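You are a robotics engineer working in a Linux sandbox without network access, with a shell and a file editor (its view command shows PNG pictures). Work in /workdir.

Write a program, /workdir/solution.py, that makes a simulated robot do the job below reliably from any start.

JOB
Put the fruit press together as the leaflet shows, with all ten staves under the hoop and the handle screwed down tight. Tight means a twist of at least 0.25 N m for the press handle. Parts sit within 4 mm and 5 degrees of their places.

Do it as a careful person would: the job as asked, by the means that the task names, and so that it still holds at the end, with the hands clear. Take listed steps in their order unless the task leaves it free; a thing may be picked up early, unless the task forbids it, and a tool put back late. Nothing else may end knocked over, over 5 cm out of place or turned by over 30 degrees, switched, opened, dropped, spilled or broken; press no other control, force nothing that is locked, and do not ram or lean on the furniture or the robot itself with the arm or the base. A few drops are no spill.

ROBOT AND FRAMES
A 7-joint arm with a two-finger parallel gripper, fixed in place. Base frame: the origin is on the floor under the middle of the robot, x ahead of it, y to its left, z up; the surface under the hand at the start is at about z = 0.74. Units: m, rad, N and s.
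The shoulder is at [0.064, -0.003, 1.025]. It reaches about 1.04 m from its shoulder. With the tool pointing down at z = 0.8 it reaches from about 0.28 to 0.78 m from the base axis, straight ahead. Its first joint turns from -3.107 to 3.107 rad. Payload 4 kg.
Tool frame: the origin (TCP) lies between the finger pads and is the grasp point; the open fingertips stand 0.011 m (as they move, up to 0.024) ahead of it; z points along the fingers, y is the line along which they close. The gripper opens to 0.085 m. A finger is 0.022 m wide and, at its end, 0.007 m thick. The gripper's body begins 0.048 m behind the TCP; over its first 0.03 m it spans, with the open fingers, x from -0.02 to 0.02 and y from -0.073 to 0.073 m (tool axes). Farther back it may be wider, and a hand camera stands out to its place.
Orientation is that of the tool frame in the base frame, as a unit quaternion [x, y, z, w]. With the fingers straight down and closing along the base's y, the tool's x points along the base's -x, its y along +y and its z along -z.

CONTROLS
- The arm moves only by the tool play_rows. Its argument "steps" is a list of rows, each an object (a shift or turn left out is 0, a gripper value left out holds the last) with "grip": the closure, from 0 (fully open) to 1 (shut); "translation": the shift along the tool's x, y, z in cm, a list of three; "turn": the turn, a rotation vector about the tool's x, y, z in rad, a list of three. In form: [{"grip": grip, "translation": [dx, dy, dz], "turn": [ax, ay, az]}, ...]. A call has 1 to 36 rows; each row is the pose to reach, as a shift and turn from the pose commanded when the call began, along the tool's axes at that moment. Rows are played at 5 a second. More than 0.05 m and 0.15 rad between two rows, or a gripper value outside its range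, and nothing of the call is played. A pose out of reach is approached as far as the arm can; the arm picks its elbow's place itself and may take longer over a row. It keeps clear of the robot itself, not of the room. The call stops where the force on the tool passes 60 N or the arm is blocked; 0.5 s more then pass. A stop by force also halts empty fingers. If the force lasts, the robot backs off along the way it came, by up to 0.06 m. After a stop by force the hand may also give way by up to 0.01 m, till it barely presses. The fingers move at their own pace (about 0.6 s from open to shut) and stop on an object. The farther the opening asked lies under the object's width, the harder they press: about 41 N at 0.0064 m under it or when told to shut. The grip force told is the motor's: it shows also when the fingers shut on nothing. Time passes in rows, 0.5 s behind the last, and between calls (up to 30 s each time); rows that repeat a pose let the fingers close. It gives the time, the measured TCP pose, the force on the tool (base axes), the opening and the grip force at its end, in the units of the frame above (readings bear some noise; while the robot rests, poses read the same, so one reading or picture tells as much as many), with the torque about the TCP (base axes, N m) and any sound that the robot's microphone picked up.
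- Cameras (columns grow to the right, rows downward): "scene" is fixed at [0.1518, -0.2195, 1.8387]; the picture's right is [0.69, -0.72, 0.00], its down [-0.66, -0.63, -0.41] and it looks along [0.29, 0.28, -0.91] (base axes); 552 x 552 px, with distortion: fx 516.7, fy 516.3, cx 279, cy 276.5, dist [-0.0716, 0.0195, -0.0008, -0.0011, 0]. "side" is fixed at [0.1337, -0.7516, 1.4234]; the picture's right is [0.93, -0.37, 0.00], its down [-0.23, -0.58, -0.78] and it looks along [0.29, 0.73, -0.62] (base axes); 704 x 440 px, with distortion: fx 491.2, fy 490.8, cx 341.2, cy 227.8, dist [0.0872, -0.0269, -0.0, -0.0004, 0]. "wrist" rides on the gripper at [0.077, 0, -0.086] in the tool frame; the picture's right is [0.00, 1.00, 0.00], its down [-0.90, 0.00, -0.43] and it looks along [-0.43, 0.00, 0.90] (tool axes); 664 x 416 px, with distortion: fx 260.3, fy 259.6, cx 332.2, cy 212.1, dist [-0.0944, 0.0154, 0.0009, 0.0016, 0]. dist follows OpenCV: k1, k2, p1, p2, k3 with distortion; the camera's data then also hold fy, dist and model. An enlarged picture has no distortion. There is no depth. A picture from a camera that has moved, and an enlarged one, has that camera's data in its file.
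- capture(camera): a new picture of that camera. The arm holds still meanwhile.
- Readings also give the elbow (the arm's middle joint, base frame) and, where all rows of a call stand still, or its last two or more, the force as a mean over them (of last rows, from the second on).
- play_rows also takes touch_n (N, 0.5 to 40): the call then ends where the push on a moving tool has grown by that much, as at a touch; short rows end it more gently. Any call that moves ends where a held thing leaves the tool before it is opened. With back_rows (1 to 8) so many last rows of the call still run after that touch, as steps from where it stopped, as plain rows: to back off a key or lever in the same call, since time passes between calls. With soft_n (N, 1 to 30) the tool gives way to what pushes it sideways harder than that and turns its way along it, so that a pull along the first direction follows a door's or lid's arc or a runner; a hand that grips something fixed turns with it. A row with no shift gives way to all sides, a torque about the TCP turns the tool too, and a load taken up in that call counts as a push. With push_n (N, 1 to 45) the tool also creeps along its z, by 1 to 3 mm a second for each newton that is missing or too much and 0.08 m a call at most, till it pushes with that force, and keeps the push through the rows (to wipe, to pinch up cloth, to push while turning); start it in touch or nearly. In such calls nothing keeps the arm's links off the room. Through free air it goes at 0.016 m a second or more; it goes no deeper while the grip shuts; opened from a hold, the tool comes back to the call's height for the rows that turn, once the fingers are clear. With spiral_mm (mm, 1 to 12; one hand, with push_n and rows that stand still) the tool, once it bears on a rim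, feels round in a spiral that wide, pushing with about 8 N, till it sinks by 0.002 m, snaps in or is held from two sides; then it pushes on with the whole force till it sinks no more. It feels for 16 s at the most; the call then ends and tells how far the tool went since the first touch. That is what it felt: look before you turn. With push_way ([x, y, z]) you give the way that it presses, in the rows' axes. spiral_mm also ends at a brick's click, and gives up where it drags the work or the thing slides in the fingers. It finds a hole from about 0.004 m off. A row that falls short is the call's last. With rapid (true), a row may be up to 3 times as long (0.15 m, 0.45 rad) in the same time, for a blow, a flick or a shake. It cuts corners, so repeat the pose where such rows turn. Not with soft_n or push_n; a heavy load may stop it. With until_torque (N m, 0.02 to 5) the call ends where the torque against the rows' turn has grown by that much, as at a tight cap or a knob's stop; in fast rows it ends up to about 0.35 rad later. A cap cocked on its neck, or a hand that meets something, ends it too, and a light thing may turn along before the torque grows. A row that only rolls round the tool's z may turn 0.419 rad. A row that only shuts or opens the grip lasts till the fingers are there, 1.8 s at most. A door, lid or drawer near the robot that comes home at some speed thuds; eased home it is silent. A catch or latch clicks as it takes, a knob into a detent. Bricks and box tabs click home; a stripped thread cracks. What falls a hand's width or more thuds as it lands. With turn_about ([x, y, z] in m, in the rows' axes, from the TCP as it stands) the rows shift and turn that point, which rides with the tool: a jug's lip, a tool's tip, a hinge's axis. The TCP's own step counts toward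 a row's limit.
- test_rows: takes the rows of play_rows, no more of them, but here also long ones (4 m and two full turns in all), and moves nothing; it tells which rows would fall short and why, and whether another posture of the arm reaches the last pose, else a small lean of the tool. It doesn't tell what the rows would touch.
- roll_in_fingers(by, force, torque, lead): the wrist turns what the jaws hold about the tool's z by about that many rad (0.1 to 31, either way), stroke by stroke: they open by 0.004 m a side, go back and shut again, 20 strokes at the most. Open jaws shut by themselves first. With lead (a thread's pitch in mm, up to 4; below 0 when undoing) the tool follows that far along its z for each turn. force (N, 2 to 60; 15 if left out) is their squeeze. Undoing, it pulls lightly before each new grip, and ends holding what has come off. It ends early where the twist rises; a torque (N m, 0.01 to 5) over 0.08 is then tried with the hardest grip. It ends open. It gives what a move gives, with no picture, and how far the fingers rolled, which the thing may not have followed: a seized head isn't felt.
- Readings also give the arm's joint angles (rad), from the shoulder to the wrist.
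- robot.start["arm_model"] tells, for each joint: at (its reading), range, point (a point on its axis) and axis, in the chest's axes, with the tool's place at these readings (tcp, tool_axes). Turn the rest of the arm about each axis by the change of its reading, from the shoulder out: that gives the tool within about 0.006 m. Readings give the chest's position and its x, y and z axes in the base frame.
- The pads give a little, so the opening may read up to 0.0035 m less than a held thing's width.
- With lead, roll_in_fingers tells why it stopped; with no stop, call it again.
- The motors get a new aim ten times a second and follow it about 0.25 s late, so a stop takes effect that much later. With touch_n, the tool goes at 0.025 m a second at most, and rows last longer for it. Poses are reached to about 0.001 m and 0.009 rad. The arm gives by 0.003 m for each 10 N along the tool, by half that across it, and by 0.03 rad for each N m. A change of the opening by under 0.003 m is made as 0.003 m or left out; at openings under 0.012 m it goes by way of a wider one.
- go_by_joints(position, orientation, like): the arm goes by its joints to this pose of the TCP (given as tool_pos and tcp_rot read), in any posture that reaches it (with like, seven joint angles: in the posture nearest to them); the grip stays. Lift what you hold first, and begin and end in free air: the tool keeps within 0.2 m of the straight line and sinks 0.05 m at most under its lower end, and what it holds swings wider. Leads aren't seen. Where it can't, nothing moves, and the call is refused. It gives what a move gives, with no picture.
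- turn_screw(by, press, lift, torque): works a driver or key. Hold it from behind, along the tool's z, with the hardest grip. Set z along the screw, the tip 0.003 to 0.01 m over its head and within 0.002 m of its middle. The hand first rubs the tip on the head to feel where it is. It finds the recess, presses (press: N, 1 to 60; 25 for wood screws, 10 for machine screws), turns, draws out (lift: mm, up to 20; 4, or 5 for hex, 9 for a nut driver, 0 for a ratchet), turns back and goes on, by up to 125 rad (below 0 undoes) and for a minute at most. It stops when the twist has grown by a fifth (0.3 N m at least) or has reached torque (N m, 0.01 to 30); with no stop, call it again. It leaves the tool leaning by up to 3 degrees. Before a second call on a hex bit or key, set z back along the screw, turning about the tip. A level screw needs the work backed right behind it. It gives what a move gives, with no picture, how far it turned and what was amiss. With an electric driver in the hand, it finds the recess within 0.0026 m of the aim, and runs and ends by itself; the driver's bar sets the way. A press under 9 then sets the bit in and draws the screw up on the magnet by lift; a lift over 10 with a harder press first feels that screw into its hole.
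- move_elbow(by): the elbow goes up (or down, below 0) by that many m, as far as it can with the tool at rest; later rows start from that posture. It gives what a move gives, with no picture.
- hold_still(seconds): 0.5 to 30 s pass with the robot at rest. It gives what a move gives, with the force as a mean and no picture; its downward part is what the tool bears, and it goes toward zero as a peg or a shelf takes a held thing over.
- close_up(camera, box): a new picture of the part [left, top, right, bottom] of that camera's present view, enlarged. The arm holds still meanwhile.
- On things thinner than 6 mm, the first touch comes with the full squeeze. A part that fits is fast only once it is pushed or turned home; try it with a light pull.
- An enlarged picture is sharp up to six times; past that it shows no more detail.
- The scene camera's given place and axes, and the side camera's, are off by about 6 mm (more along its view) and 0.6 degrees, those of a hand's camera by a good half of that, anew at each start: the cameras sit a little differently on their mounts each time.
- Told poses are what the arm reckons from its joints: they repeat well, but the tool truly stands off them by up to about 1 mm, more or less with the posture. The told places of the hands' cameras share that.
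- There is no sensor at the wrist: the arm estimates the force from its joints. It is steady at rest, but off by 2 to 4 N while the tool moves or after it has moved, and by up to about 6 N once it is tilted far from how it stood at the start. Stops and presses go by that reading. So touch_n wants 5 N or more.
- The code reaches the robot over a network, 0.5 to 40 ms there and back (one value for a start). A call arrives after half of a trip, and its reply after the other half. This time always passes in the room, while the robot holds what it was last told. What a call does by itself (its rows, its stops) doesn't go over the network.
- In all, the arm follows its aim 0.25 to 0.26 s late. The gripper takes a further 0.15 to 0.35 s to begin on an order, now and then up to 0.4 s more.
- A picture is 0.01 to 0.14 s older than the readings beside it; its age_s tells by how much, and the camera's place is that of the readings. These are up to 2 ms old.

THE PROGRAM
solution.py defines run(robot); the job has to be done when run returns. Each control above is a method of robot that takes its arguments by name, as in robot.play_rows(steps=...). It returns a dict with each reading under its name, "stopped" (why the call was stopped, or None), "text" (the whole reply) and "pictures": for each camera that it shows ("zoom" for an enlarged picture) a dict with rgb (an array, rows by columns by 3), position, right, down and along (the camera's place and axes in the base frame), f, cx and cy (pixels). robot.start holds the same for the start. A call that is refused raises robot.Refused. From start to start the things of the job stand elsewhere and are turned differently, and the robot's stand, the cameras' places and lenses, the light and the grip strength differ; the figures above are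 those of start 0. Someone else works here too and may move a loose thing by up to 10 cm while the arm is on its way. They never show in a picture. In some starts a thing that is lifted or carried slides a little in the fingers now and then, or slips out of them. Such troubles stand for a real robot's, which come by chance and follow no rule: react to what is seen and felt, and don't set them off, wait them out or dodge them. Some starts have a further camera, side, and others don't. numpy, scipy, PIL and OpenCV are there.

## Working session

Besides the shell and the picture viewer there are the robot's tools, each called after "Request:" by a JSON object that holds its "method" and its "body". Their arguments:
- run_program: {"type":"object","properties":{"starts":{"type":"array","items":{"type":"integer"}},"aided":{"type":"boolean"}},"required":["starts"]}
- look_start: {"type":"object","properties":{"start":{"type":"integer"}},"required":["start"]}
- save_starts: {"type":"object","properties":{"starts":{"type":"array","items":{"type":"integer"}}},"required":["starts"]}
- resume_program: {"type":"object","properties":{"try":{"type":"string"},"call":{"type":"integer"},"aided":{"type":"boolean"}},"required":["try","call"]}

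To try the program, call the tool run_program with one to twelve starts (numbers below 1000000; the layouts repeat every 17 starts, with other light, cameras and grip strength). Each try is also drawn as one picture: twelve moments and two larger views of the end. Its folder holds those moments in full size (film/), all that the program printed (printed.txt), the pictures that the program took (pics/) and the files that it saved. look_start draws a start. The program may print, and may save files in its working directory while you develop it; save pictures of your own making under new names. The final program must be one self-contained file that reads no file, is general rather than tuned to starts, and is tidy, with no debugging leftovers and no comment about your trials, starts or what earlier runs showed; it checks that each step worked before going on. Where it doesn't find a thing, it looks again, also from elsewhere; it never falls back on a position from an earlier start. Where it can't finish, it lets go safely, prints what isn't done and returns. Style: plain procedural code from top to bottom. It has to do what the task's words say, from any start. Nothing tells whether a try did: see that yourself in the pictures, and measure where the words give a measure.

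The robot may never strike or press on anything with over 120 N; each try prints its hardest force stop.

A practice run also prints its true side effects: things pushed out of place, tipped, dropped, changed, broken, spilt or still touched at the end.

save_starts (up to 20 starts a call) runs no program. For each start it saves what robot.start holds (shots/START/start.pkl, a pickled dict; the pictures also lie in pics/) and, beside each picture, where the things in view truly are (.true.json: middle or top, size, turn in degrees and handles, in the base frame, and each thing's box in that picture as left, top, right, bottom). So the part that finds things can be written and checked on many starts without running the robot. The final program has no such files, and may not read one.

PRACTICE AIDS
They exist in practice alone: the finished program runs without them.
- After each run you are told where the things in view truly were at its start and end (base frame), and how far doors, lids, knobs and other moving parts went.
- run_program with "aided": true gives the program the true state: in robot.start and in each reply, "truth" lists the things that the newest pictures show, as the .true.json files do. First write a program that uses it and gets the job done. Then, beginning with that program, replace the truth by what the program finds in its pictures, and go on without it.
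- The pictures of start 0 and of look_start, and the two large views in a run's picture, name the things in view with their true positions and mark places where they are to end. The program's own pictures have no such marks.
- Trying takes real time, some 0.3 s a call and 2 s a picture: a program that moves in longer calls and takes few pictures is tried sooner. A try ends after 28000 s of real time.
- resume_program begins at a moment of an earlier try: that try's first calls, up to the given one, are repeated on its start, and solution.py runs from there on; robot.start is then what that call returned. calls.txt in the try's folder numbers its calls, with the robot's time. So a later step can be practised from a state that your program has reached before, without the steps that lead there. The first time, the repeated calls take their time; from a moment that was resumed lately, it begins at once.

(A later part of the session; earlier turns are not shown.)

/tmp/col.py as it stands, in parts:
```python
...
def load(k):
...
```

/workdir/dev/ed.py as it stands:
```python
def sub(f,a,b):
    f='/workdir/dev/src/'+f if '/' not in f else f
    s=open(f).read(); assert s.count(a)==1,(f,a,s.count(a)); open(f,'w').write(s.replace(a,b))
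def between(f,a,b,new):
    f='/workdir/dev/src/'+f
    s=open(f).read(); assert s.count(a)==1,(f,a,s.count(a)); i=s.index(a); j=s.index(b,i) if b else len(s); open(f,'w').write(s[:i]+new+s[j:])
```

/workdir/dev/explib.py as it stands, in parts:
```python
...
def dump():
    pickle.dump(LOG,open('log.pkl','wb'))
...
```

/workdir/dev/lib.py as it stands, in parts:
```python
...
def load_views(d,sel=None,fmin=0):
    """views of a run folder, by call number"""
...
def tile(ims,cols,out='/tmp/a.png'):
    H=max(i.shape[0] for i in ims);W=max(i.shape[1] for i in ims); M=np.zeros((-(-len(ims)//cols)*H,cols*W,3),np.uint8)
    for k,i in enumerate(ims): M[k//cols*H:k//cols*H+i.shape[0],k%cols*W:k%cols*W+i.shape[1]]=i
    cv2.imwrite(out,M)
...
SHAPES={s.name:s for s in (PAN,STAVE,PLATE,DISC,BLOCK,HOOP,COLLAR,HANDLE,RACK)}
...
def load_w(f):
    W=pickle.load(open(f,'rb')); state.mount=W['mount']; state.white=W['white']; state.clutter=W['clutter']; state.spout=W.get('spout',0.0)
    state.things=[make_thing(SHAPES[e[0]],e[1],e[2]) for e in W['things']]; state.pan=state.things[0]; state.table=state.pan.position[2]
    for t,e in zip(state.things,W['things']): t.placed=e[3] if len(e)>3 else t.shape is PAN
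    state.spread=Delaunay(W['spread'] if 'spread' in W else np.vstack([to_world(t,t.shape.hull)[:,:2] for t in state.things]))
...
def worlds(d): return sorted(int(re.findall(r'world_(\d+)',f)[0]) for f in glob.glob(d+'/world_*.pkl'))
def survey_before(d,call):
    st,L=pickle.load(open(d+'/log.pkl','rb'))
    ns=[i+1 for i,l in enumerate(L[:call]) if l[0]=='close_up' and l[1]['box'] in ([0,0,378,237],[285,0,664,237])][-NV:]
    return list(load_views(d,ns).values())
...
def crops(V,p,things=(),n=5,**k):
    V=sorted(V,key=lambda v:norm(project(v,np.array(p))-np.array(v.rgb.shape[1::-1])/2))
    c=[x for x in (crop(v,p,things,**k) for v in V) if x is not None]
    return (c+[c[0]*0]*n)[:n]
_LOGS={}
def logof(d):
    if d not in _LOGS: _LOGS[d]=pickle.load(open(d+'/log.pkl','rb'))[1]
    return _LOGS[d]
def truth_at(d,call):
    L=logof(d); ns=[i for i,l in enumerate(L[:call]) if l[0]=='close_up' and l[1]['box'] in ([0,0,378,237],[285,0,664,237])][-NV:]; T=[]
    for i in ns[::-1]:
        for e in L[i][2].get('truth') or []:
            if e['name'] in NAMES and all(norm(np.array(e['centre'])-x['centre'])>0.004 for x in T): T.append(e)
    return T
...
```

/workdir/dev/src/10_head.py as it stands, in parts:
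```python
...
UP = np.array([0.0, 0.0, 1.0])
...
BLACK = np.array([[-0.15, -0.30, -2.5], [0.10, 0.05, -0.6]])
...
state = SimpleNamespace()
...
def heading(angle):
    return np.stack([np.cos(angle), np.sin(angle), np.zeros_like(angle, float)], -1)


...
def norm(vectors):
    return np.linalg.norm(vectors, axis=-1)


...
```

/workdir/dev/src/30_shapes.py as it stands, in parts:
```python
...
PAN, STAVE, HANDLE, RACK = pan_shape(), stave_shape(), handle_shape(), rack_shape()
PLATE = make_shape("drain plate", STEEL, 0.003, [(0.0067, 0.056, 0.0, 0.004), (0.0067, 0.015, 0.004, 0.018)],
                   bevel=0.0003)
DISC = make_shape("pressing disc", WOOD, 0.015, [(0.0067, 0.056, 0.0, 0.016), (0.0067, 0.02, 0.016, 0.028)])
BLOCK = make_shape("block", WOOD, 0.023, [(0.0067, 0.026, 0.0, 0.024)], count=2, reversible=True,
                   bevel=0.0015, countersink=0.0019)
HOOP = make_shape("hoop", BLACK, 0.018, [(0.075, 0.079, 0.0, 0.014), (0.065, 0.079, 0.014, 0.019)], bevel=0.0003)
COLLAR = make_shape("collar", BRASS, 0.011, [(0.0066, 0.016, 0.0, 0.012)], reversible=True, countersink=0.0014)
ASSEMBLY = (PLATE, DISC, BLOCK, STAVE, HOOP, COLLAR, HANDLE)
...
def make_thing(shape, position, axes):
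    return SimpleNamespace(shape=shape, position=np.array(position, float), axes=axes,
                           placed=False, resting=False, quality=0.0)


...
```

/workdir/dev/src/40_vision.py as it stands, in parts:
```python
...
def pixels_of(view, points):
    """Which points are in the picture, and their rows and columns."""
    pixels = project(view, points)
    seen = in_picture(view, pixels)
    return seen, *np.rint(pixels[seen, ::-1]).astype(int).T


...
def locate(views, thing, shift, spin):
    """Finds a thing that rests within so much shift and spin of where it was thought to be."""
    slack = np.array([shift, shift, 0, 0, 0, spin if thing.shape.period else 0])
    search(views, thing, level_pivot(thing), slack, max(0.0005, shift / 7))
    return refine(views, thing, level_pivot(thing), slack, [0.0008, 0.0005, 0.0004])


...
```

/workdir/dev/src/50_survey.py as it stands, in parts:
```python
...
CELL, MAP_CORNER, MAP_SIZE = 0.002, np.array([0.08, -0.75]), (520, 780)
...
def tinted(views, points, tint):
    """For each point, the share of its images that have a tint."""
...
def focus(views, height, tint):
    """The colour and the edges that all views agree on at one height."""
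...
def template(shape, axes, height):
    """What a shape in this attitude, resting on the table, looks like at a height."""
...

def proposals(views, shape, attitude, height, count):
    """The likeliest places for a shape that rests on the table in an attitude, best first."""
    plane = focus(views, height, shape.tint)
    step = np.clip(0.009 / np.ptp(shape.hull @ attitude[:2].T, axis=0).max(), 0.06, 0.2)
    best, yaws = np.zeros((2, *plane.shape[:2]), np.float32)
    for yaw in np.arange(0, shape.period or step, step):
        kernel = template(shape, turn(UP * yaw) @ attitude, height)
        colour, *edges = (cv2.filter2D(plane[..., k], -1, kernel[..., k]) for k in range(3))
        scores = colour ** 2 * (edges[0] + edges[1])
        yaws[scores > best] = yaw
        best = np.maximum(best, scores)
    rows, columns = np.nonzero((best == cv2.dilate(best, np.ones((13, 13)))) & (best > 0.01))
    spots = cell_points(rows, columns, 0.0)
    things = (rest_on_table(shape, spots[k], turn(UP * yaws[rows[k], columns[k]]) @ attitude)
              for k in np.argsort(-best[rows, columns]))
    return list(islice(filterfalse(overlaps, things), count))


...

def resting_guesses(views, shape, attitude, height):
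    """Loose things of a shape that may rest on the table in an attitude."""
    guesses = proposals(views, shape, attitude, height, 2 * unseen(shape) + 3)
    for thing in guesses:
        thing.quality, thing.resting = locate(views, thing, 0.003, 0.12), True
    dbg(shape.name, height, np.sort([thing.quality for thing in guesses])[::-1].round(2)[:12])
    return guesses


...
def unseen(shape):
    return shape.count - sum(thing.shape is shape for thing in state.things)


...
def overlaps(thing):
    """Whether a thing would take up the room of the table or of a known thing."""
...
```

```bash
cd /workdir/dev; cat > /tmp/t1.py <<'E'
exec(open('/workdir/dev/lib.py').read())
d='/workdir/runs/028_start170'
load_w(d+'/world_990.pkl'); V=survey_before(d,978)
print([e for e in truth_at(d,978) if 'hoop' in e['name']])
state.things=[t for t in state.things if t.shape is not HOOP]
G=proposals(V,HOOP,np.eye(3),HOOP.face,5)
for g in G: print(g.position); print(locate(V,g,0.003,0.12), g.position)
h=make_thing(HOOP,[0.4493,-0.2956,state.table],np.eye(3)); print('true',locate(V,h,0.003,0.1),h.position)
pl=focus(V,HOOP.face,BLACK)
r,c=((h.position[:2]-MAP_CORNER)/CELL).astype(int)[::-1]
m=cv2.resize((pl[r-70:r+70,c-70:c+70,0]*255).astype(np.uint8),(440,440))
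tile(crops(V,h.position,[h],n=5,h=110)+[np.dstack([m]*3)],3)
E
python3 /tmp/t1.py
```

```text
[{'name': 'basket hoop', 'centre': [0.438, -0.3, 0.749], 'size': [0.158, 0.158, 0.019], 'yaw': 12.0, 'tilt': 0, 'foot_top_z': [0.74, 0.759]}]
[ 0.448  -0.292   0.7402]
0.47395171537484115 [ 0.4477 -0.2892  0.7402]
true 0.4930203045685279 [ 0.4523 -0.2967  0.7402]
```

View /tmp/a.png

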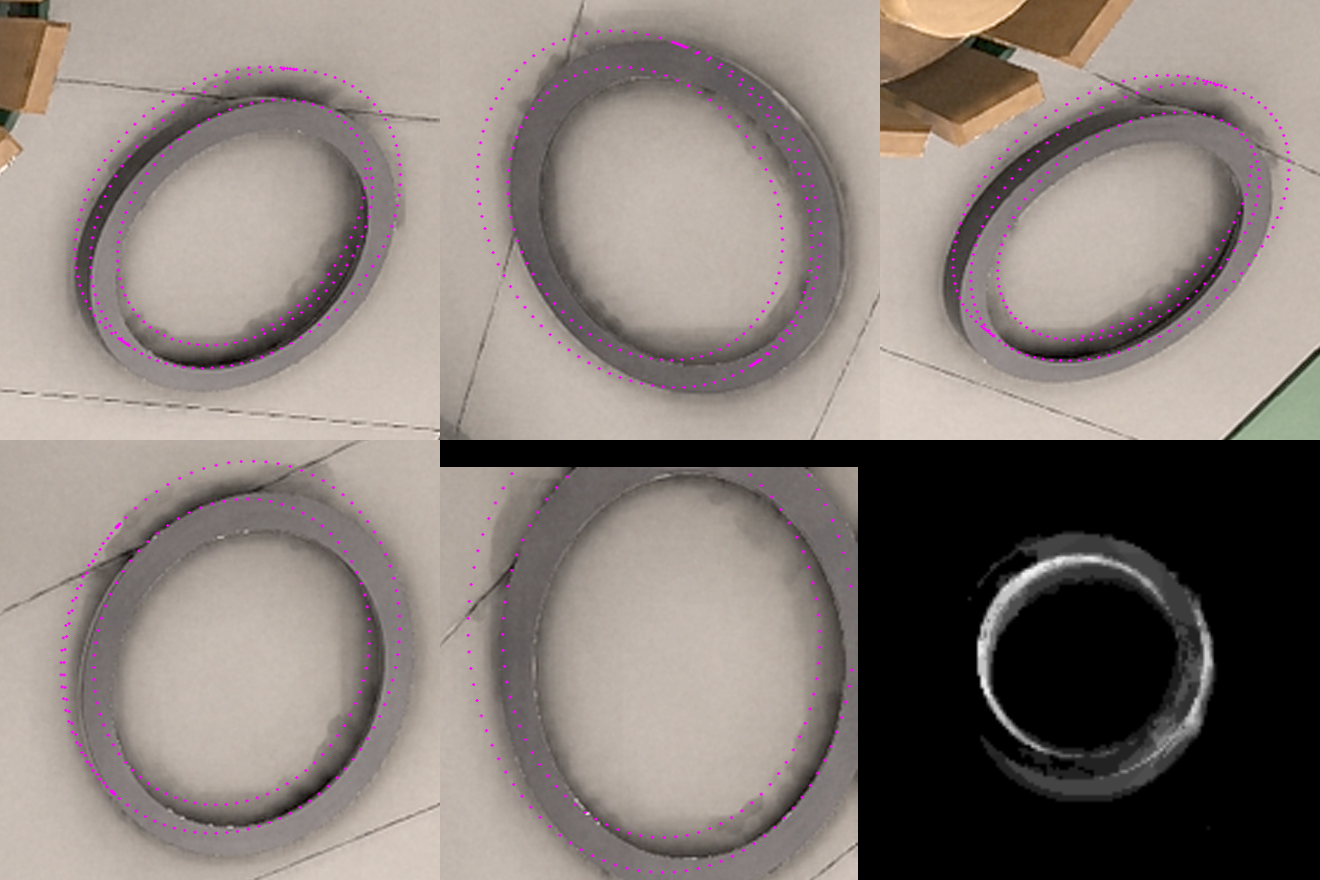

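```bash
cd /workdir/dev; cat > /tmp/t2.py <<'E'
exec(open('/workdir/dev/lib.py').read())
import sys
out={}
runs=[d for d in sorted(glob.glob('/workdir/runs/0[12]*_start*')) if glob.glob(d+'/world_*.pkl') and os.path.exists(d+'/log.pkl')]
seen=set(); rows=[]
for d in runs[::-1]:
    k=int(d.split('start')[1])
    if k in seen: continue
    try:
        w=worlds(d)[0]; load_w(d+'/world_%d.pkl'%w)
        L=logof(d); ns=[i+1 for i,l in enumerate(L[:w]) if l[0]=='close_up' and l[1]['box'] in ([0,0,378,237],[285,0,664,237])][:22]
        V=list(load_views(d,ns).values()); _LOGS.clear()
    except Exception as e: print(d,e); continue
    if not V: continue
    seen.add(k); s='%s '%d[-12:]
    for t in state.things:
        sh=t.shape
        if sh in (STAVE,RACK,PAN): continue
        r={HOOP:0.072,PLATE:0.05,DISC:0.04,BLOCK:0.017,COLLAR:0.012,HANDLE:0.011}[sh]
        z={HOOP:0.019,PLATE:0.004,DISC:0.016,BLOCK:0.024,COLLAR:0.012,HANDLE:0.026}[sh]
        P=t.position+r*heading(np.arange(40)*np.pi/20)+z*UP
        C=[]
        for v in V:
            sn,a,b=pixels_of(v,P); px=v.image[a,b]
            R,G,B=np.moveaxis(2*np.log(np.maximum(px,1)/state.white),-1,0); C.append(np.c_[R-G,G-B,G])
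        C=np.vstack(C); out.setdefault(sh.name,[]).append((k,C))
        s+=' %s %.2f'%(sh.name.split()[-1],tinted(V,P,sh.tint).mean())
    print(s,flush=True)
pickle.dump(out,open('/tmp/cols.pkl','wb'))
for n,l in out.items():
    print(n,SHAPES[n].tint.tolist())
    M=np.array([np.percentile(c,[15,50,85],axis=0) for k,c in l])
    print(' p15 min',M[:,0].min(0),' med range',M[:,1].min(0),M[:,1].max(0),' p85 max',M[:,2].max(0))
E
python3 /tmp/t2.py
```

```text
Traceback (most recent call last):
  File "/tmp/t2.py", line 19, in <module>
    r={HOOP:0.072,PLATE:0.05,DISC:0.04,BLOCK:0.017,COLLAR:0.012,HANDLE:0.011}[sh]
      ^^^^^^^^^^^^^^^^^^^^^^^^^^^^^^^^^^^^^^^^^^^^^^^^^^^^^^^^^^^^^^^^^^^^^^^
TypeError: unhashable type: 'types.SimpleNamespace'
```

```bash
cd /workdir/dev; sed -i "s/r={HOOP:0.072.*/r,z={'basket':0,'hoop':(0.072,0.019),'drain plate':(0.05,0.004),'pressing disc':(0.04,0.016),'block':(0.017,0.024),'collar':(0.012,0.012),'handle':(0.011,0.026)}[sh.name]/; /z={HOOP/d" /tmp/t2.py; python3 /tmp/t2.py
```

```text
028_start171  hoop 0.93 disc 0.92 plate 0.93 handle 0.94 block 0.92 block 0.91 collar 0.94
028_start170  hoop 0.93 disc 0.94 plate 0.93 handle 0.92 block 0.94 block 0.89 collar 0.65
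028_start169  hoop 0.90 disc 0.88 plate 0.93 handle 0.84 block 0.93 block 0.93 collar 0.92
028_start168  hoop 0.91 disc 0.94 plate 0.93 handle 0.94 block 0.92 block 0.92 collar 0.91
028_start167  hoop 0.90 disc 0.92 plate 0.94 handle 0.91 block 0.92 block 0.93 collar 0.91
028_start166  hoop 0.90 disc 0.86 plate 0.93 handle 0.94 block 0.93 block 0.93 collar 0.31
028_start165  hoop 0.91 disc 0.92 plate 0.93 handle 0.93 block 0.90 block 0.93 collar 0.93
028_start164  hoop 0.89 disc 0.90 plate 0.69 handle 0.94 block 0.93 collar 0.91 block 0.91
025_start163  hoop 0.12 disc 0.93 plate 0.92 handle 0.93 block 0.00 block 0.91 collar 0.92
025_start158  hoop 0.92 disc 0.93 plate 0.93 handle 0.80 block 0.91 block 0.94 collar 0.91
025_start156  hoop 0.14 disc 0.93 plate 0.94 handle 0.94 block 0.00 collar 0.92 block 0.87
025_start154  hoop 0.92 disc 0.92 plate 0.93 handle 0.94 block 0.00 block 0.92 collar 0.93
025_start153  hoop 0.93 disc 0.94 plate 0.94 handle 0.92 block 0.94 block 0.89 collar 0.72
025_start149  disc 0.00 plate 0.93 handle 0.94 block 0.93 block 0.93 collar 0.41 hoop 0.20
025_start147  hoop 0.14 disc 0.00 plate 0.90 handle 0.94 block 0.93 block 0.91 collar 0.91
025_start144  hoop 0.92 disc 0.93 plate 0.93 handle 0.94 block 0.00 block 0.92 collar 0.91
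024_start152  hoop 0.14 disc 0.00 plate 0.94 handle 0.80 block 0.94 block 0.93 collar 0.93
024_start151  hoop 0.92 disc 0.94 plate 0.93 handle 0.93 block 0.93 block 0.92 collar 0.91
024_start150  hoop 0.19 disc 0.93 plate 0.95 handle 0.90 block 0.91 block 0.92 collar 0.00
024_start145  hoop 0.94 disc 0.96 plate 0.93 handle 0.94 block 0.86 block 0.62 collar 0.94
023_start140  hoop 0.90 disc 0.93 plate 0.88 handle 0.89 block 0.90 block 0.89 collar 0.92
023_start139  hoop 0.92 disc 0.92 plate 0.91 handle 0.93 block 0.89 collar 0.89 block 0.87
023_start138  hoop 0.91 disc 0.89 plate 0.92 handle 0.92 block 0.92 block 0.89 collar 0.92
023_start137  hoop 0.92 disc 0.89 plate 0.91 handle 0.95 block 0.88 block 0.92 collar 0.93
023_start136  hoop 0.93 disc 0.93 plate 0.92 handle 0.89 block 0.93 block 0.86 collar 0.67
023_start135  hoop 0.91 disc 0.87 plate 0.83 handle 0.84 block 0.92 block 0.88 collar 0.90
023_start134  hoop 0.91 disc 0.92 plate 0.90 handle 0.92 block 0.90 block 0.91 collar 0.89
023_start133  hoop 0.90 disc 0.91 plate 0.92 handle 0.87 block 0.89 block 0.89 collar 0.89
023_start127  hoop 0.92 disc 0.93 plate 0.90 handle 0.93 block 0.89 block 0.89 collar 0.89
020_start132  hoop 0.87 disc 0.88 plate 0.87 handle 0.93 block 0.88 block 0.90 collar 0.67
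020_start131  hoop 0.91 disc 0.90 plate 0.91 handle 0.92 block 0.89 block 0.89 collar 0.93
020_start130  hoop 0.90 disc 0.88 plate 0.90 handle 0.93 block 0.89 block 0.84 collar 0.89
020_start129  hoop 0.90 disc 0.92 plate 0.88 handle 0.94 block 0.89 block 0.86 collar 0.91
020_start128  hoop 0.93 disc 0.94 plate 0.89 handle 0.91 block 0.86 block 0.89 collar 0.90
020_start126  hoop 0.91 disc 0.90 plate 0.88 handle 0.92 block 0.89 block 0.90 collar 0.91
020_start125  hoop 0.91 disc 0.90 plate 0.67 handle 0.93 block 0.91 block 0.89 collar 0.92
019_start124  hoop 0.92 disc 0.91 plate 0.91 block 0.91 block 0.91 collar 0.89 handle 0.70
019_start123  hoop 0.90 disc 0.93 plate 0.88 handle 0.89 block 0.89 block 0.90 collar 0.92
019_start122  hoop 0.92 disc 0.92 plate 0.92 handle 0.93 block 0.89 block 0.87 collar 0.89
019_start121  hoop 0.91 disc 0.89 plate 0.92 handle 0.92 block 0.92 block 0.89 collar 0.92
019_start120  hoop 0.92 disc 0.89 plate 0.61 handle 0.95 block 0.89 block 0.92 collar 0.93
019_start119  hoop 0.93 disc 0.93 plate 0.92 handle 0.89 block 0.93 block 0.86 collar 0.67
019_start118  hoop 0.91 disc 0.86 plate 0.89 handle 0.85 block 0.92 block 0.89 collar 0.90
019_start117  hoop 0.91 disc 0.91 plate 0.90 handle 0.92 block 0.90 block 0.91 collar 0.89
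019_start116  hoop 0.90 disc 0.91 plate 0.92 handle 0.86 block 0.88 block 0.89 collar 0.90
018_start115  hoop 0.87 disc 0.88 plate 0.87 handle 0.93 block 0.88 block 0.90 collar 0.44
018_start114  hoop 0.91 disc 0.91 plate 0.91 handle 0.92 block 0.89 block 0.89 collar 0.93
018_start113  hoop 0.90 disc 0.88 plate 0.90 handle 0.93 block 0.89 block 0.88 collar 0.89
018_start112  hoop 0.90 disc 0.91 plate 0.88 handle 0.93 block 0.89 block 0.86 collar 0.91
018_start111  hoop 0.93 disc 0.94 plate 0.27 handle 0.91 block 0.86 block 0.88 collar 0.90
018_start110  hoop 0.92 disc 0.93 plate 0.90 handle 0.93 block 0.89 block 0.87 collar 0.89
s/017_start5  hoop 0.92 disc 0.91 plate 0.92 handle 0.84 block 0.91 block 0.91 collar 0.89
s/017_start3  disc 0.92 plate 0.92 handle 0.93 block 0.89 collar 0.89 block 0.88
s/017_start0  hoop 0.93 disc 0.93 plate 0.92 handle 0.89 block 0.93 block 0.86 collar 0.67
016_start108  hoop 0.91 disc 0.91 plate 0.87 handle 0.93 block 0.91 collar 0.92 block 0.89
016_start107  hoop 0.92 disc 0.91 plate 0.91 handle 0.74 block 0.91 block 0.91 collar 0.89
016_start103  hoop 0.92 disc 0.89 plate 0.91 handle 0.95 block 0.87 block 0.92 collar 0.93
016_start102  hoop 0.93 disc 0.93 plate 0.92 handle 0.89 block 0.93 block 0.86 collar 0.85
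/015_start39  hoop 0.92 disc 0.91 plate 0.92 handle 0.84 block 0.91 block 0.91 collar 0.89
/015_start38  disc 0.93 plate 0.88 handle 0.89 block 0.89 block 0.90 collar 0.92 hoop 0.90
/015_start37  hoop 0.91 disc 0.92 plate 0.91 handle 0.93 block 0.88 block 0.87 collar 0.89
/015_start36  hoop 0.91 disc 0.89 plate 0.75 handle 0.92 block 0.92 block 0.89 collar 0.92
/015_start35  hoop 0.93 disc 0.89 plate 0.91 handle 0.95 block 0.89 block 0.92 collar 0.93
/015_start34  hoop 0.93 disc 0.93 plate 0.79 handle 0.89 block 0.93 block 0.84 collar 0.67
/015_start33  hoop 0.91 disc 0.86 plate 0.89 handle 0.84 block 0.92 block 0.89 collar 0.90
/015_start32  hoop 0.91 disc 0.91 plate 0.90 handle 0.91 block 0.90 block 0.91 collar 0.89
/015_start31  hoop 0.90 disc 0.91 plate 0.92 handle 0.86 block 0.89 block 0.88 collar 0.89
/015_start30  hoop 0.87 disc 0.89 plate 0.87 handle 0.93 block 0.90 block 0.87 collar 0.55
/015_start29  hoop 0.91 disc 0.90 plate 0.90 handle 0.92 block 0.89 block 0.89 collar 0.92
/015_start28  disc 0.88 plate 0.90 handle 0.93 block 0.89 collar 0.89 hoop 0.90 block 0.88
hoop [[-0.15, -0.3, -2.5], [0.1, 0.05, -0.6]]
 p15 min [-0.0747 -0.1863 -1.1805]  med range [-0.0532 -0.1623 -1.0681] [-0.0185 -0.0509 -0.1296]  p85 max [-0.0115 -0.0428 -0.0063]
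pressing disc [[0.0, 0.12, -1.2], [0.45, 0.55, 0.9]]
 p15 min [-0.2715 -0.0575 -0.0888]  med range [-0.2561 -0.0503 -0.0176] [0.2147 0.3382 0.377 ]  p85 max [0.2303 0.3604 0.4595]
drain plate [[-0.12, -0.3, -0.9], [0.05, -0.03, 1.2]]
 p15 min [-0.1202 -0.1726 -0.4906]  med range [-0.0827 -0.1494  0.0911] [ 0.0082 -0.0223  0.7502]  p85 max [0.0379 0.003  0.779 ]
handle [[0.5, -0.3, -2.5], [2.5, 0.5, 0.3]]
 p15 min [ 0.4811 -0.1    -1.3619]  med range [ 0.5659 -0.0904 -1.2008] [ 1.1573  0.0229 -0.2438]  p85 max [ 1.3044  0.2653 -0.0365]
block [[0.0, 0.12, -1.2], [0.45, 0.55, 0.9]]
 p15 min [-0.0391 -0.0674 -0.5351]  med range [-0.0354 -0.0615 -0.0235] [0.2375 0.3675 0.5447]  p85 max [0.2572 0.4025 0.5934]
collar [[-0.05, 0.42, -1.4], [0.4, 1.6, 0.9]]
 p15 min [-0.2571 -0.0653 -0.914 ]  med range [-0.0266 -0.0594 -0.7746] [0.2456 0.8838 0.5955]  p85 max [0.2629 1.0241 0.7442]
```

```bash
cd /workdir/dev; cat > /tmp/t3.py <<'E'
exec(open('/workdir/dev/lib.py').read())
out=pickle.load(open('/tmp/cols.pkl','rb'))
for n,l in out.items():
    l=[(k,c) for k,c in l if not 141<=k<=163]
    print(n,SHAPES[n].tint.tolist())
    M=np.array([np.percentile(c,[15,50,85],axis=0) for k,c in l])
    print(' p15 min',M[:,0].min(0),' med range',M[:,1].min(0),M[:,1].max(0),' p85 max',M[:,2].max(0))
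    t=SHAPES[n].tint
    for (k,c),m in zip(l,M):
        f=((c>t[0])&(c<t[1])).all(1).mean()
        if f<0.85: print('   ',k,round(f,2),m.T.round(2).tolist())
d='/workdir/runs/028_start170'
load_w(d+'/world_990.pkl'); V=survey_before(d,978)
P=np.array([0.438,-0.3,state.table+0.019])+0.072*heading(np.arange(40)*np.pi/20)
for v in V:
    sn,a,b=pixels_of(v,P); px=v.image[a,b]
    if len(px)>5:
        R,G,B=np.moveaxis(2*np.log(np.maximum(px,1)/state.white),-1,0); print(np.percentile(np.c_[R-G,G-B,G],[15,50,85],axis=0).T.round(2).tolist())
P=np.array([0.438,-0.3,state.table])+0.03*heading(np.arange(40)*np.pi/20)
for v in V:
    sn,a,b=pixels_of(v,P); px=v.image[a,b]
    if len(px)>5:
        R,G,B=np.moveaxis(2*np.log(np.maximum(px,1)/state.white),-1,0); print('table',np.percentile(np.c_[R-G,G-B,G],[15,50,85],axis=0).T.round(2).tolist())
E
python3 /tmp/t3.py
```

```text
hoop [[-0.15, -0.3, -2.5], [0.1, 0.05, -0.6]]
 p15 min [-0.0747 -0.1863 -1.1805]  med range [-0.0532 -0.1623 -1.0681] [-0.0272 -0.1057 -0.9285]  p85 max [-0.0133 -0.0859 -0.8239]
pressing disc [[0.0, 0.12, -1.2], [0.45, 0.55, 0.9]]
 p15 min [ 0.0991  0.1965 -0.0888]  med range [0.1573 0.2296 0.0235] [0.2147 0.3324 0.377 ]  p85 max [0.2303 0.3517 0.4595]
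drain plate [[-0.12, -0.3, -0.9], [0.05, -0.03, 1.2]]
 p15 min [-0.1202 -0.1726 -0.4906]  med range [-0.0812 -0.1494  0.1015] [ 0.0082 -0.0223  0.7502]  p85 max [0.0379 0.003  0.779 ]
    164 0.75 [[-0.02, -0.01, 0.01], [-0.11, -0.08, -0.01], [-0.39, 0.1, 0.51]]
    125 0.78 [[-0.02, -0.02, 0.0], [-0.09, -0.08, -0.03], [-0.09, 0.5, 0.64]]
    120 0.69 [[-0.02, -0.01, 0.04], [-0.08, -0.07, 0.0], [-0.13, 0.48, 0.68]]
    111 0.28 [[-0.01, 0.01, 0.02], [-0.05, -0.02, -0.02], [0.56, 0.65, 0.7]]
    36 0.84 [[-0.12, -0.04, -0.02], [-0.14, -0.11, -0.1], [0.04, 0.6, 0.74]]
handle [[0.5, -0.3, -2.5], [2.5, 0.5, 0.3]]
 p15 min [ 0.4811 -0.1    -1.3587]  med range [ 0.5659 -0.0849 -1.1853] [ 1.1548  0.0229 -0.2438]  p85 max [ 1.3044  0.1915 -0.0365]
    124 0.82 [[0.48, 0.57, 0.76], [-0.08, -0.07, -0.05], [-0.56, -0.26, -0.16]]
block [[0.0, 0.12, -1.2], [0.45, 0.55, 0.9]]
 p15 min [ 0.0123  0.1478 -0.1803]  med range [0.0404 0.1707 0.01  ] [0.2375 0.3675 0.5447]  p85 max [0.2533 0.4025 0.5854]
collar [[-0.05, 0.42, -1.4], [0.4, 1.6, 0.9]]
 p15 min [-0.0848  0.1912 -0.914 ]  med range [-0.0266  0.2603 -0.7746] [0.2456 0.8752 0.5955]  p85 max [0.2629 1.0241 0.7442]
    170 0.7 [[-0.08, 0.0, 0.05], [0.37, 0.55, 0.6], [0.52, 0.57, 0.66]]
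    166 0.33 [[-0.04, -0.03, 0.17], [0.19, 0.26, 0.76], [0.18, 0.49, 0.5]]
    136 0.75 [[-0.05, 0.02, 0.05], [0.29, 0.58, 0.63], [0.5, 0.54, 0.61]]
    132 0.76 [[0.01, 0.1, 0.2], [0.41, 0.58, 0.77], [0.22, 0.42, 0.58]]
    119 0.75 [[-0.08, 0.03, 0.06], [0.37, 0.6, 0.66], [0.55, 0.58, 0.69]]
    115 0.5 [[-0.04, 0.06, 0.18], [0.32, 0.47, 0.75], [0.27, 0.44, 0.59]]
    0 0.75 [[-0.05, 0.07, 0.1], [0.37, 0.56, 0.61], [0.49, 0.56, 0.69]]
    34 0.75 [[-0.02, 0.05, 0.18], [0.28, 0.5, 0.73], [0.29, 0.46, 0.61]]
    30 0.62 [[-0.03, 0.1, 0.19], [0.33, 0.6, 0.77], [0.26, 0.44, 0.61]]
[[-0.04, -0.03, -0.02], [-0.11, -0.11, -0.09], [-0.73, -0.62, -0.53]]
[[-0.04, -0.03, -0.03], [-0.11, -0.1, -0.09], [-0.62, -0.49, -0.31]]
[[-0.04, -0.03, -0.03], [-0.11, -0.1, -0.09], [-0.53, -0.35, -0.23]]
[[-0.04, -0.04, -0.02], [-0.11, -0.1, -0.09], [-0.45, -0.38, -0.26]]
[[-0.04, -0.03, -0.03], [-0.11, -0.1, -0.09], [-0.43, -0.3, -0.19]]
[[-0.04, -0.03, -0.03], [-0.1, -0.1, -0.09], [-0.37, -0.27, -0.18]]
[[-0.04, -0.03, -0.03], [-0.1, -0.1, -0.09], [-0.39, -0.26, -0.18]]
[[-0.04, -0.03, -0.03], [-0.1, -0.09, -0.08], [-0.38, -0.37, -0.31]]
[[-0.04, -0.03, -0.03], [-0.11, -0.1, -0.09], [-0.6, -0.51, -0.4]]
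[[-0.04, -0.03, -0.03], [-0.1, -0.1, -0.09], [-0.47, -0.41, -0.27]]
[[-0.04, -0.04, -0.03], [-0.12, -0.11, -0.09], [-0.73, -0.71, -0.67]]
table [[-0.03, -0.03, -0.02], [-0.06, -0.05, -0.04], [0.19, 0.21, 0.22]]
table [[-0.03, -0.03, -0.02], [-0.05, -0.05, -0.04], [0.2, 0.21, 0.23]]
table [[-0.03, -0.03, -0.03], [-0.06, -0.05, -0.04], [0.28, 0.29, 0.3]]
table [[-0.03, -0.03, -0.02], [-0.05, -0.05, -0.04], [0.22, 0.23, 0.24]]
table [[-0.03, -0.03, -0.03], [-0.05, -0.05, -0.04], [0.21, 0.22, 0.24]]
table [[-0.03, -0.03, -0.03], [-0.06, -0.05, -0.04], [0.22, 0.23, 0.25]]
table [[-0.03, -0.03, -0.02], [-0.05, -0.05, -0.04], [0.18, 0.19, 0.2]]
table [[-0.03, -0.03, -0.02], [-0.05, -0.05, -0.05], [0.28, 0.3, 0.32]]
```

```bash
cd /workdir/dev; python3 - <<'E'
from ed import *
sub('50_survey.py','''def proposals(views, shape, attitude, height, count):
    """The likeliest places for a shape that rests on the table in an attitude, best first."""''','''def proposals(views, shape, attitude, height, count, glare=0.0):
    """The likeliest places for a shape that rests on the table in an attitude, best first.

    The more glare is allowed for, the less the colour counts against the edges.
    """''')
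sub('50_survey.py','scores = colour ** 2 * (edges[0] + edges[1])','scores = ((colour + glare) / (1 + glare)) ** 2 * (edges[0] + edges[1])')
sub('50_survey.py','def resting_guesses(views, shape, attitude, height):','def resting_guesses(views, shape, attitude, height, glare=0.0):')
sub('50_survey.py','2 * unseen(shape) + 3)','2 * unseen(shape) + 3, glare)')
E
grep -n "resting_guesses" src/*; cat > /tmp/t4.py <<'E'
exec(open('/workdir/dev/lib.py').read())
import sys
def dbg(*a): pass
def test(d,V,shapes,extra=None):
    known=list(state.things)
    for sh in shapes:
        mine=[t for t in known if t.shape is sh][:1] if extra is None else [extra]
        state.things=[t for t in known if t is not mine[0]]
        s='%s %-13s'%(d[-12:],sh.name)
        for glare in (0.0,1.0):
            G=resting_guesses(V,sh,np.eye(3),sh.face,glare)
            good=[(k,g.quality) for k,g in enumerate(G) if norm(g.position-mine[0].position)<0.003]
            bad=[g for g in G if norm(g.position-mine[0].position)>=0.003]; b=max(bad,key=lambda g:g.quality,default=None)
            s+=' | true %s false %s'%(['%d:%.2f'%x for x in good], '%.2f %s'%(b.quality,b.position[:2].round(2)) if b and b.quality>0.45 else '-')
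        print(s,flush=True)
    state.things=known
if sys.argv[1]=='0':
    d='/workdir/runs/028_start170'; load_w(d+'/world_990.pkl'); V=survey_before(d,978)
    test(d,V,[HOOP],make_thing(HOOP,[0.438,-0.3,state.table],np.eye(3)))
runs=sorted(glob.glob('/workdir/runs/028_start*'))+['/workdir/runs/018_start111','/workdir/runs/018_start115','/workdir/runs/019_start120','/workdir/runs/019_start124']
for d in runs[int(sys.argv[1])::2]:
    w=worlds(d)[0]; load_w(d+'/world_%d.pkl'%w)
    L=logof(d); ns=[i+1 for i,l in enumerate(L[:w]) if l[0]=='close_up' and l[1]['box'] in ([0,0,378,237],[285,0,664,237])][:22]
    V=list(load_views(d,ns).values()); _LOGS.clear()
    test(d,V,ASSEMBLY)
E
(OMP_NUM_THREADS=1 python3 /tmp/t4.py 0 > /tmp/o0.txt 2>&1 & OMP_NUM_THREADS=1 python3 /tmp/t4.py 1 > /tmp/o1.txt 2>&1; wait); cat /tmp/o0.txt /tmp/o1.txt
```

```text
src/50_survey.py:182:def resting_guesses(views, shape, attitude, height, glare=0.0):
src/55_fallen.py:148:        guesses += resting_guesses(views, shape, ON_ITS_SIDE, 0.012)
src/55_fallen.py:149:        guesses += resting_guesses(views, shape, ON_ITS_SIDE @ turn(UP * np.pi / 2), 0.032)
src/55_fallen.py:173:        accept(resting_guesses(views, shape, np.eye(3), shape.face), 0.72)
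src/55_fallen.py:177:        accept(resting_guesses(views, shape, np.eye(3), shape.face), 0.55)
028_start170 hoop          | true [] false 0.47 [ 0.45 -0.29] | true [] false 0.65 [ 0.53 -0.03]
028_start164 drain plate   | true ['0:0.87'] false - | true ['0:0.87'] false -
028_start164 pressing disc | true ['0:0.92'] false - | true ['0:0.92'] false -
028_start164 block         | true ['0:0.78'] false - | true ['0:0.78'] false 0.50 [ 0.89 -0.02]
028_start164 stave         | true ['0:0.89'] false 0.52 [0.52 0.75] | true ['0:0.89'] false 0.52 [0.52 0.75]
028_start164 hoop          | true ['0:0.87'] false - | true ['0:0.87'] false 0.53 [ 0.58 -0.2 ]
028_start164 collar        | true ['0:0.90'] false - | true ['0:0.90'] false -
028_start164 handle        | true ['0:0.88'] false - | true ['0:0.88'] false 0.48 [0.54 0.73]
028_start166 drain plate   | true ['0:0.93'] false - | true ['0:0.93'] false 0.46 [0.87 0.2 ]
028_start166 pressing disc | true ['0:0.93'] false 0.49 [0.58 0.8 ] | true ['0:0.93'] false 0.49 [0.58 0.8 ]
028_start166 block         | true ['0:0.85'] false - | true ['0:0.85'] false 0.51 [ 0.87 -0.11]
028_start166 stave         | true ['0:0.92'] false 0.50 [0.52 0.64] | true ['0:0.92'] false 0.46 [0.91 0.07]
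028_start166 hoop          | true ['0:0.90'] false - | true ['0:0.90'] false 0.55 [ 0.58 -0.31]
028_start166 collar        | true ['1:0.88'] false 0.56 [0.58 0.8 ] | true ['0:0.88'] false 0.56 [0.58 0.8 ]
028_start166 handle        | true ['0:0.89'] false - | true ['0:0.88'] false 0.57 [0.54 0.63]
028_start168 drain plate   | true ['0:0.95'] false 0.48 [ 0.45 -0.32] | true ['0:0.95'] false -
028_start168 pressing disc | true ['0:0.96'] false - | true ['0:0.96'] false -
028_start168 block         | true ['0:0.91'] false - | true ['0:0.91'] false 0.50 [0.84 0.15]
028_start168 stave         | true ['0:0.93'] false 0.47 [0.51 0.73] | true ['0:0.93'] false 0.47 [0.51 0.73]
028_start168 hoop          | true ['0:0.91'] false - | true ['0:0.91'] false 0.55 [ 0.57 -0.11]
028_start168 collar        | true ['0:0.92'] false 0.46 [0.55 0.78] | true ['0:0.92'] false 0.53 [0.74 0.77]
028_start168 handle        | true ['0:0.91'] false - | true ['0:0.91'] false -
028_start170 drain plate   | true ['0:0.94'] false 0.47 [ 0.46 -0.3 ] | true ['0:0.94'] false 0.49 [0.8  0.46]
028_start170 pressing disc | true ['0:0.93'] false - | true ['0:0.93'] false 0.45 [0.81 0.16]
028_start170 block         | true ['0:0.88'] false 0.51 [0.66 0.8 ] | true ['0:0.88'] false 0.50 [0.81 0.16]
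028_start170 stave         | true ['0:0.91'] false - | true ['0:0.91'] false 0.46 [0.84 0.35]
028_start170 hoop          | true ['0:0.87'] false - | true ['0:0.87'] false 0.55 [ 0.52 -0.04]
028_start170 collar        | true ['0:0.94'] false - | true ['0:0.94'] false 0.50 [ 0.47 -0.73]
028_start170 handle        | true ['0:0.89'] false - | true ['0:0.89'] false -
018_start111 drain plate   | true ['1:0.87'] false - | true ['1:0.86'] false -
018_start111 pressing disc | true ['0:0.95'] false - | true ['0:0.95'] false -
018_start111 block         | true ['0:0.82'] false 0.51 [0.85 0.26] | true ['0:0.82'] false 0.51 [0.85 0.26]
018_start111 stave         | true ['0:0.91'] false - | true ['0:0.91'] false -
018_start111 hoop          | true ['0:0.87'] false - | true ['0:0.87'] false 0.53 [0.52 0.04]
018_start111 collar        | true ['0:0.92'] false - | true ['0:0.92'] false 0.65 [ 0.47 -0.64]
018_start111 handle        | true ['0:0.80'] false - | true ['0:0.80'] false -
019_start120 drain plate   | true ['1:0.92'] false - | true ['0:0.92'] false -
019_start120 pressing disc | true ['0:0.92'] false - | true ['0:0.92'] false -
019_start120 block         | true ['0:0.90'] false 0.52 [0.67 0.76] | true ['0:0.90'] false 0.52 [0.82 0.11]
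019_start120 stave         | true ['0:0.92'] false - | true ['0:0.92'] false -
019_start120 hoop          | true ['0:0.88'] false - | true ['0:0.88'] false 0.52 [ 0.52 -0.1 ]
019_start120 collar        | true ['0:0.88'] false 0.46 [0.64 0.79] | true ['0:0.88'] false 0.56 [0.69 0.78]
019_start120 handle        | true ['0:0.85'] false - | true ['0:0.85'] false -
028_start165 drain plate   | true ['0:0.88'] false - | true ['0:0.88'] false -
028_start165 pressing disc | true ['0:0.93'] false - | true ['0:0.93'] false -
028_start165 block         | true ['0:0.84'] false - | true ['0:0.84'] false 0.47 [0.89 0.11]
028_start165 stave         | true ['0:0.88'] false - | true ['0:0.88'] false -
028_start165 hoop          | true ['0:0.84'] false - | true ['0:0.84'] false -
028_start165 collar        | true ['0:0.83'] false - | true ['0:0.83'] false -
028_start165 handle        | true ['0:0.89'] false - | true ['0:0.89'] false -
028_start167 drain plate   | true ['0:0.93'] false - | true ['0:0.93'] false -
028_start167 pressing disc | true ['0:0.90'] false - | true ['0:0.90'] false -
028_start167 block         | true ['0:0.88'] false - | true ['0:0.88'] false 0.50 [0.88 0.12]
028_start167 stave         | true ['0:0.89'] false - | true ['0:0.89'] false 0.49 [0.51 0.79]
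028_start167 hoop          | true ['0:0.87'] false - | true ['0:0.87'] false 0.46 [ 0.58 -0.09]
028_start167 collar        | true ['0:0.95'] false - | true ['0:0.95'] false -
028_start167 handle        | true ['0:0.91'] false - | true ['0:0.91'] false -
028_start169 drain plate   | true ['0:0.95'] false - | true ['0:0.95'] false -
028_start169 pressing disc | true ['0:0.95'] false - | true ['0:0.95'] false -
028_start169 block         | true ['0:0.89'] false 0.51 [0.73 0.67] | true ['0:0.89'] false 0.52 [0.84 0.05]
028_start169 stave         | true ['0:0.92'] false 0.60 [0.51 0.75] | true ['0:0.92'] false 0.49 [0.53 0.81]
028_start169 hoop          | true ['0:0.91'] false - | true ['0:0.91'] false 0.60 [ 0.58 -0.2 ]
028_start169 collar        | true ['0:0.94'] false 0.48 [0.74 0.69] | true ['0:0.94'] false 0.48 [0.74 0.69]
028_start169 handle        | true ['0:0.86'] false - | true ['0:0.86'] false 0.65 [0.53 0.77]
028_start171 drain plate   | true ['0:0.95'] false 0.47 [ 0.46 -0.37] | true ['0:0.95'] false 0.47 [ 0.46 -0.37]
028_start171 pressing disc | true ['0:0.95'] false - | true ['0:0.95'] false 0.48 [0.65 0.78]
028_start171 block         | true ['0:0.89'] false - | true ['0:0.89'] false 0.54 [0.82 0.12]
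028_start171 stave         | true ['0:0.93'] false - | true ['0:0.93'] false -
028_start171 hoop          | true ['0:0.89'] false - | true ['0:0.89'] false 0.56 [ 0.54 -0.11]
028_start171 collar        | true ['0:0.91'] false - | true ['0:0.91'] false 0.57 [0.69 0.78]
028_start171 handle        | true ['0:0.90'] false - | true ['0:0.90'] false -
018_start115 drain plate   | true ['0:0.96'] false - | true ['0:0.96'] false -
018_start115 pressing disc | true ['0:0.90'] false - | true ['0:0.90'] false 0.54 [0.7 0.8]
018_start115 block         | true ['0:0.82'] false - | true ['0:0.82'] false 0.49 [ 0.87 -0.1 ]
018_start115 stave         | true ['0:0.88'] false - | true ['0:0.88'] false -
018_start115 hoop          | true ['0:0.86'] false - | true ['0:0.86'] false 0.48 [ 0.58 -0.3 ]
018_start115 collar        | true ['0:0.76'] false - | true ['0:0.76'] false 0.60 [0.64 0.81]
018_start115 handle        | true ['0:0.82'] false - | true ['0:0.82'] false 0.52 [0.52 0.62]
019_start124 drain plate   | true ['0:0.77'] false - | true ['0:0.77'] false -
019_start124 pressing disc | true ['0:0.88'] false - | true ['0:0.88'] false -
019_start124 block         | true ['0:0.76'] false - | true ['0:0.76'] false -
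019_start124 stave         | true ['0:0.87'] false - | true ['0:0.87'] false -
019_start124 hoop          | true ['0:0.78'] false - | true ['0:0.78'] false -
019_start124 collar        | true ['0:0.81'] false - | true ['0:0.81'] false -
019_start124 handle        | true ['0:0.70'] false - | true ['0:0.70'] false -
```

```bash
cd /workdir/dev; cat > /tmp/t5.py <<'E'
exec(open('/workdir/dev/lib.py').read())
def dbg(*a): pass
d='/workdir/runs/028_start170'; load_w(d+'/world_990.pkl'); V=survey_before(d,978)
h=make_thing(HOOP,[0.438,-0.3,state.table],np.eye(3)); print(overlaps(h),locate(V,h,0.003,0.1),h.position)
r,c=np.rint((np.array([0.438,-0.3])-MAP_CORNER)/CELL).astype(int)[::-1]
for top in (-0.6,-0.3,-0.15):
    HOOP.tint=BLACK.copy(); HOOP.tint[1,2]=top
    pl=focus(V,HOOP.face,HOOP.tint); K=template(HOOP,np.eye(3),HOOP.face)
    col,*e=(cv2.filter2D(pl[...,k],-1,K[...,k]) for k in range(3)); E=e[0]+e[1]
    print(top,col[r,c],E[r,c],E[r-10:r+10,c-10:c+10].max(),col[r+4,c+5],E[r+4,c+5])
    print([(g.position[:2],round(g.quality,2)) for g in resting_guesses(V,HOOP,np.eye(3),HOOP.face)])
HOOP.tint=BLACK
print([(g.position[:2],round(g.quality,2)) for g in resting_guesses(V,HOOP,np.eye(3),HOOP.face,1.0)])
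E
python3 /tmp/t5.py
```

```text
False 0.8252551020408163 [ 0.4383 -0.3008  0.7402]
-0.6 0.17549235 0.583047 0.62954557 0.33477977 0.49636006
[(array([ 0.4477, -0.2892]), np.float64(0.47))]
-0.3 0.6396411 0.583047 0.62954557 0.6828446 0.49636006
[(array([ 0.4383, -0.3008]), np.float64(0.83)), (array([0.1036, 0.1375]), np.float64(0.18)), (array([ 0.1027, -0.0735]), np.float64(0.24)), (array([ 1.0891, -0.0202]), np.float64(0.23)), (array([1.0897, 0.0043]), np.float64(0.18))]
-0.15 0.9031406 0.583047 0.62954557 0.8417873 0.49636006
[(array([ 0.4383, -0.3008]), np.float64(0.83)), (array([0.1036, 0.1375]), np.float64(0.18)), (array([ 0.1027, -0.0735]), np.float64(0.24)), (array([ 1.0891, -0.0202]), np.float64(0.23)), (array([ 1.0916, -0.111 ]), np.float64(0.19))]
[(array([ 0.4435, -0.2869]), np.float64(0.49)), (array([ 0.5289, -0.0344]), np.float64(0.65)), (array([ 0.5031, -0.04  ]), np.float64(0.56)), (array([ 0.53  , -0.0651]), np.float64(0.63)), (array([0.8336, 0.1402]), np.float64(0.4))]
```

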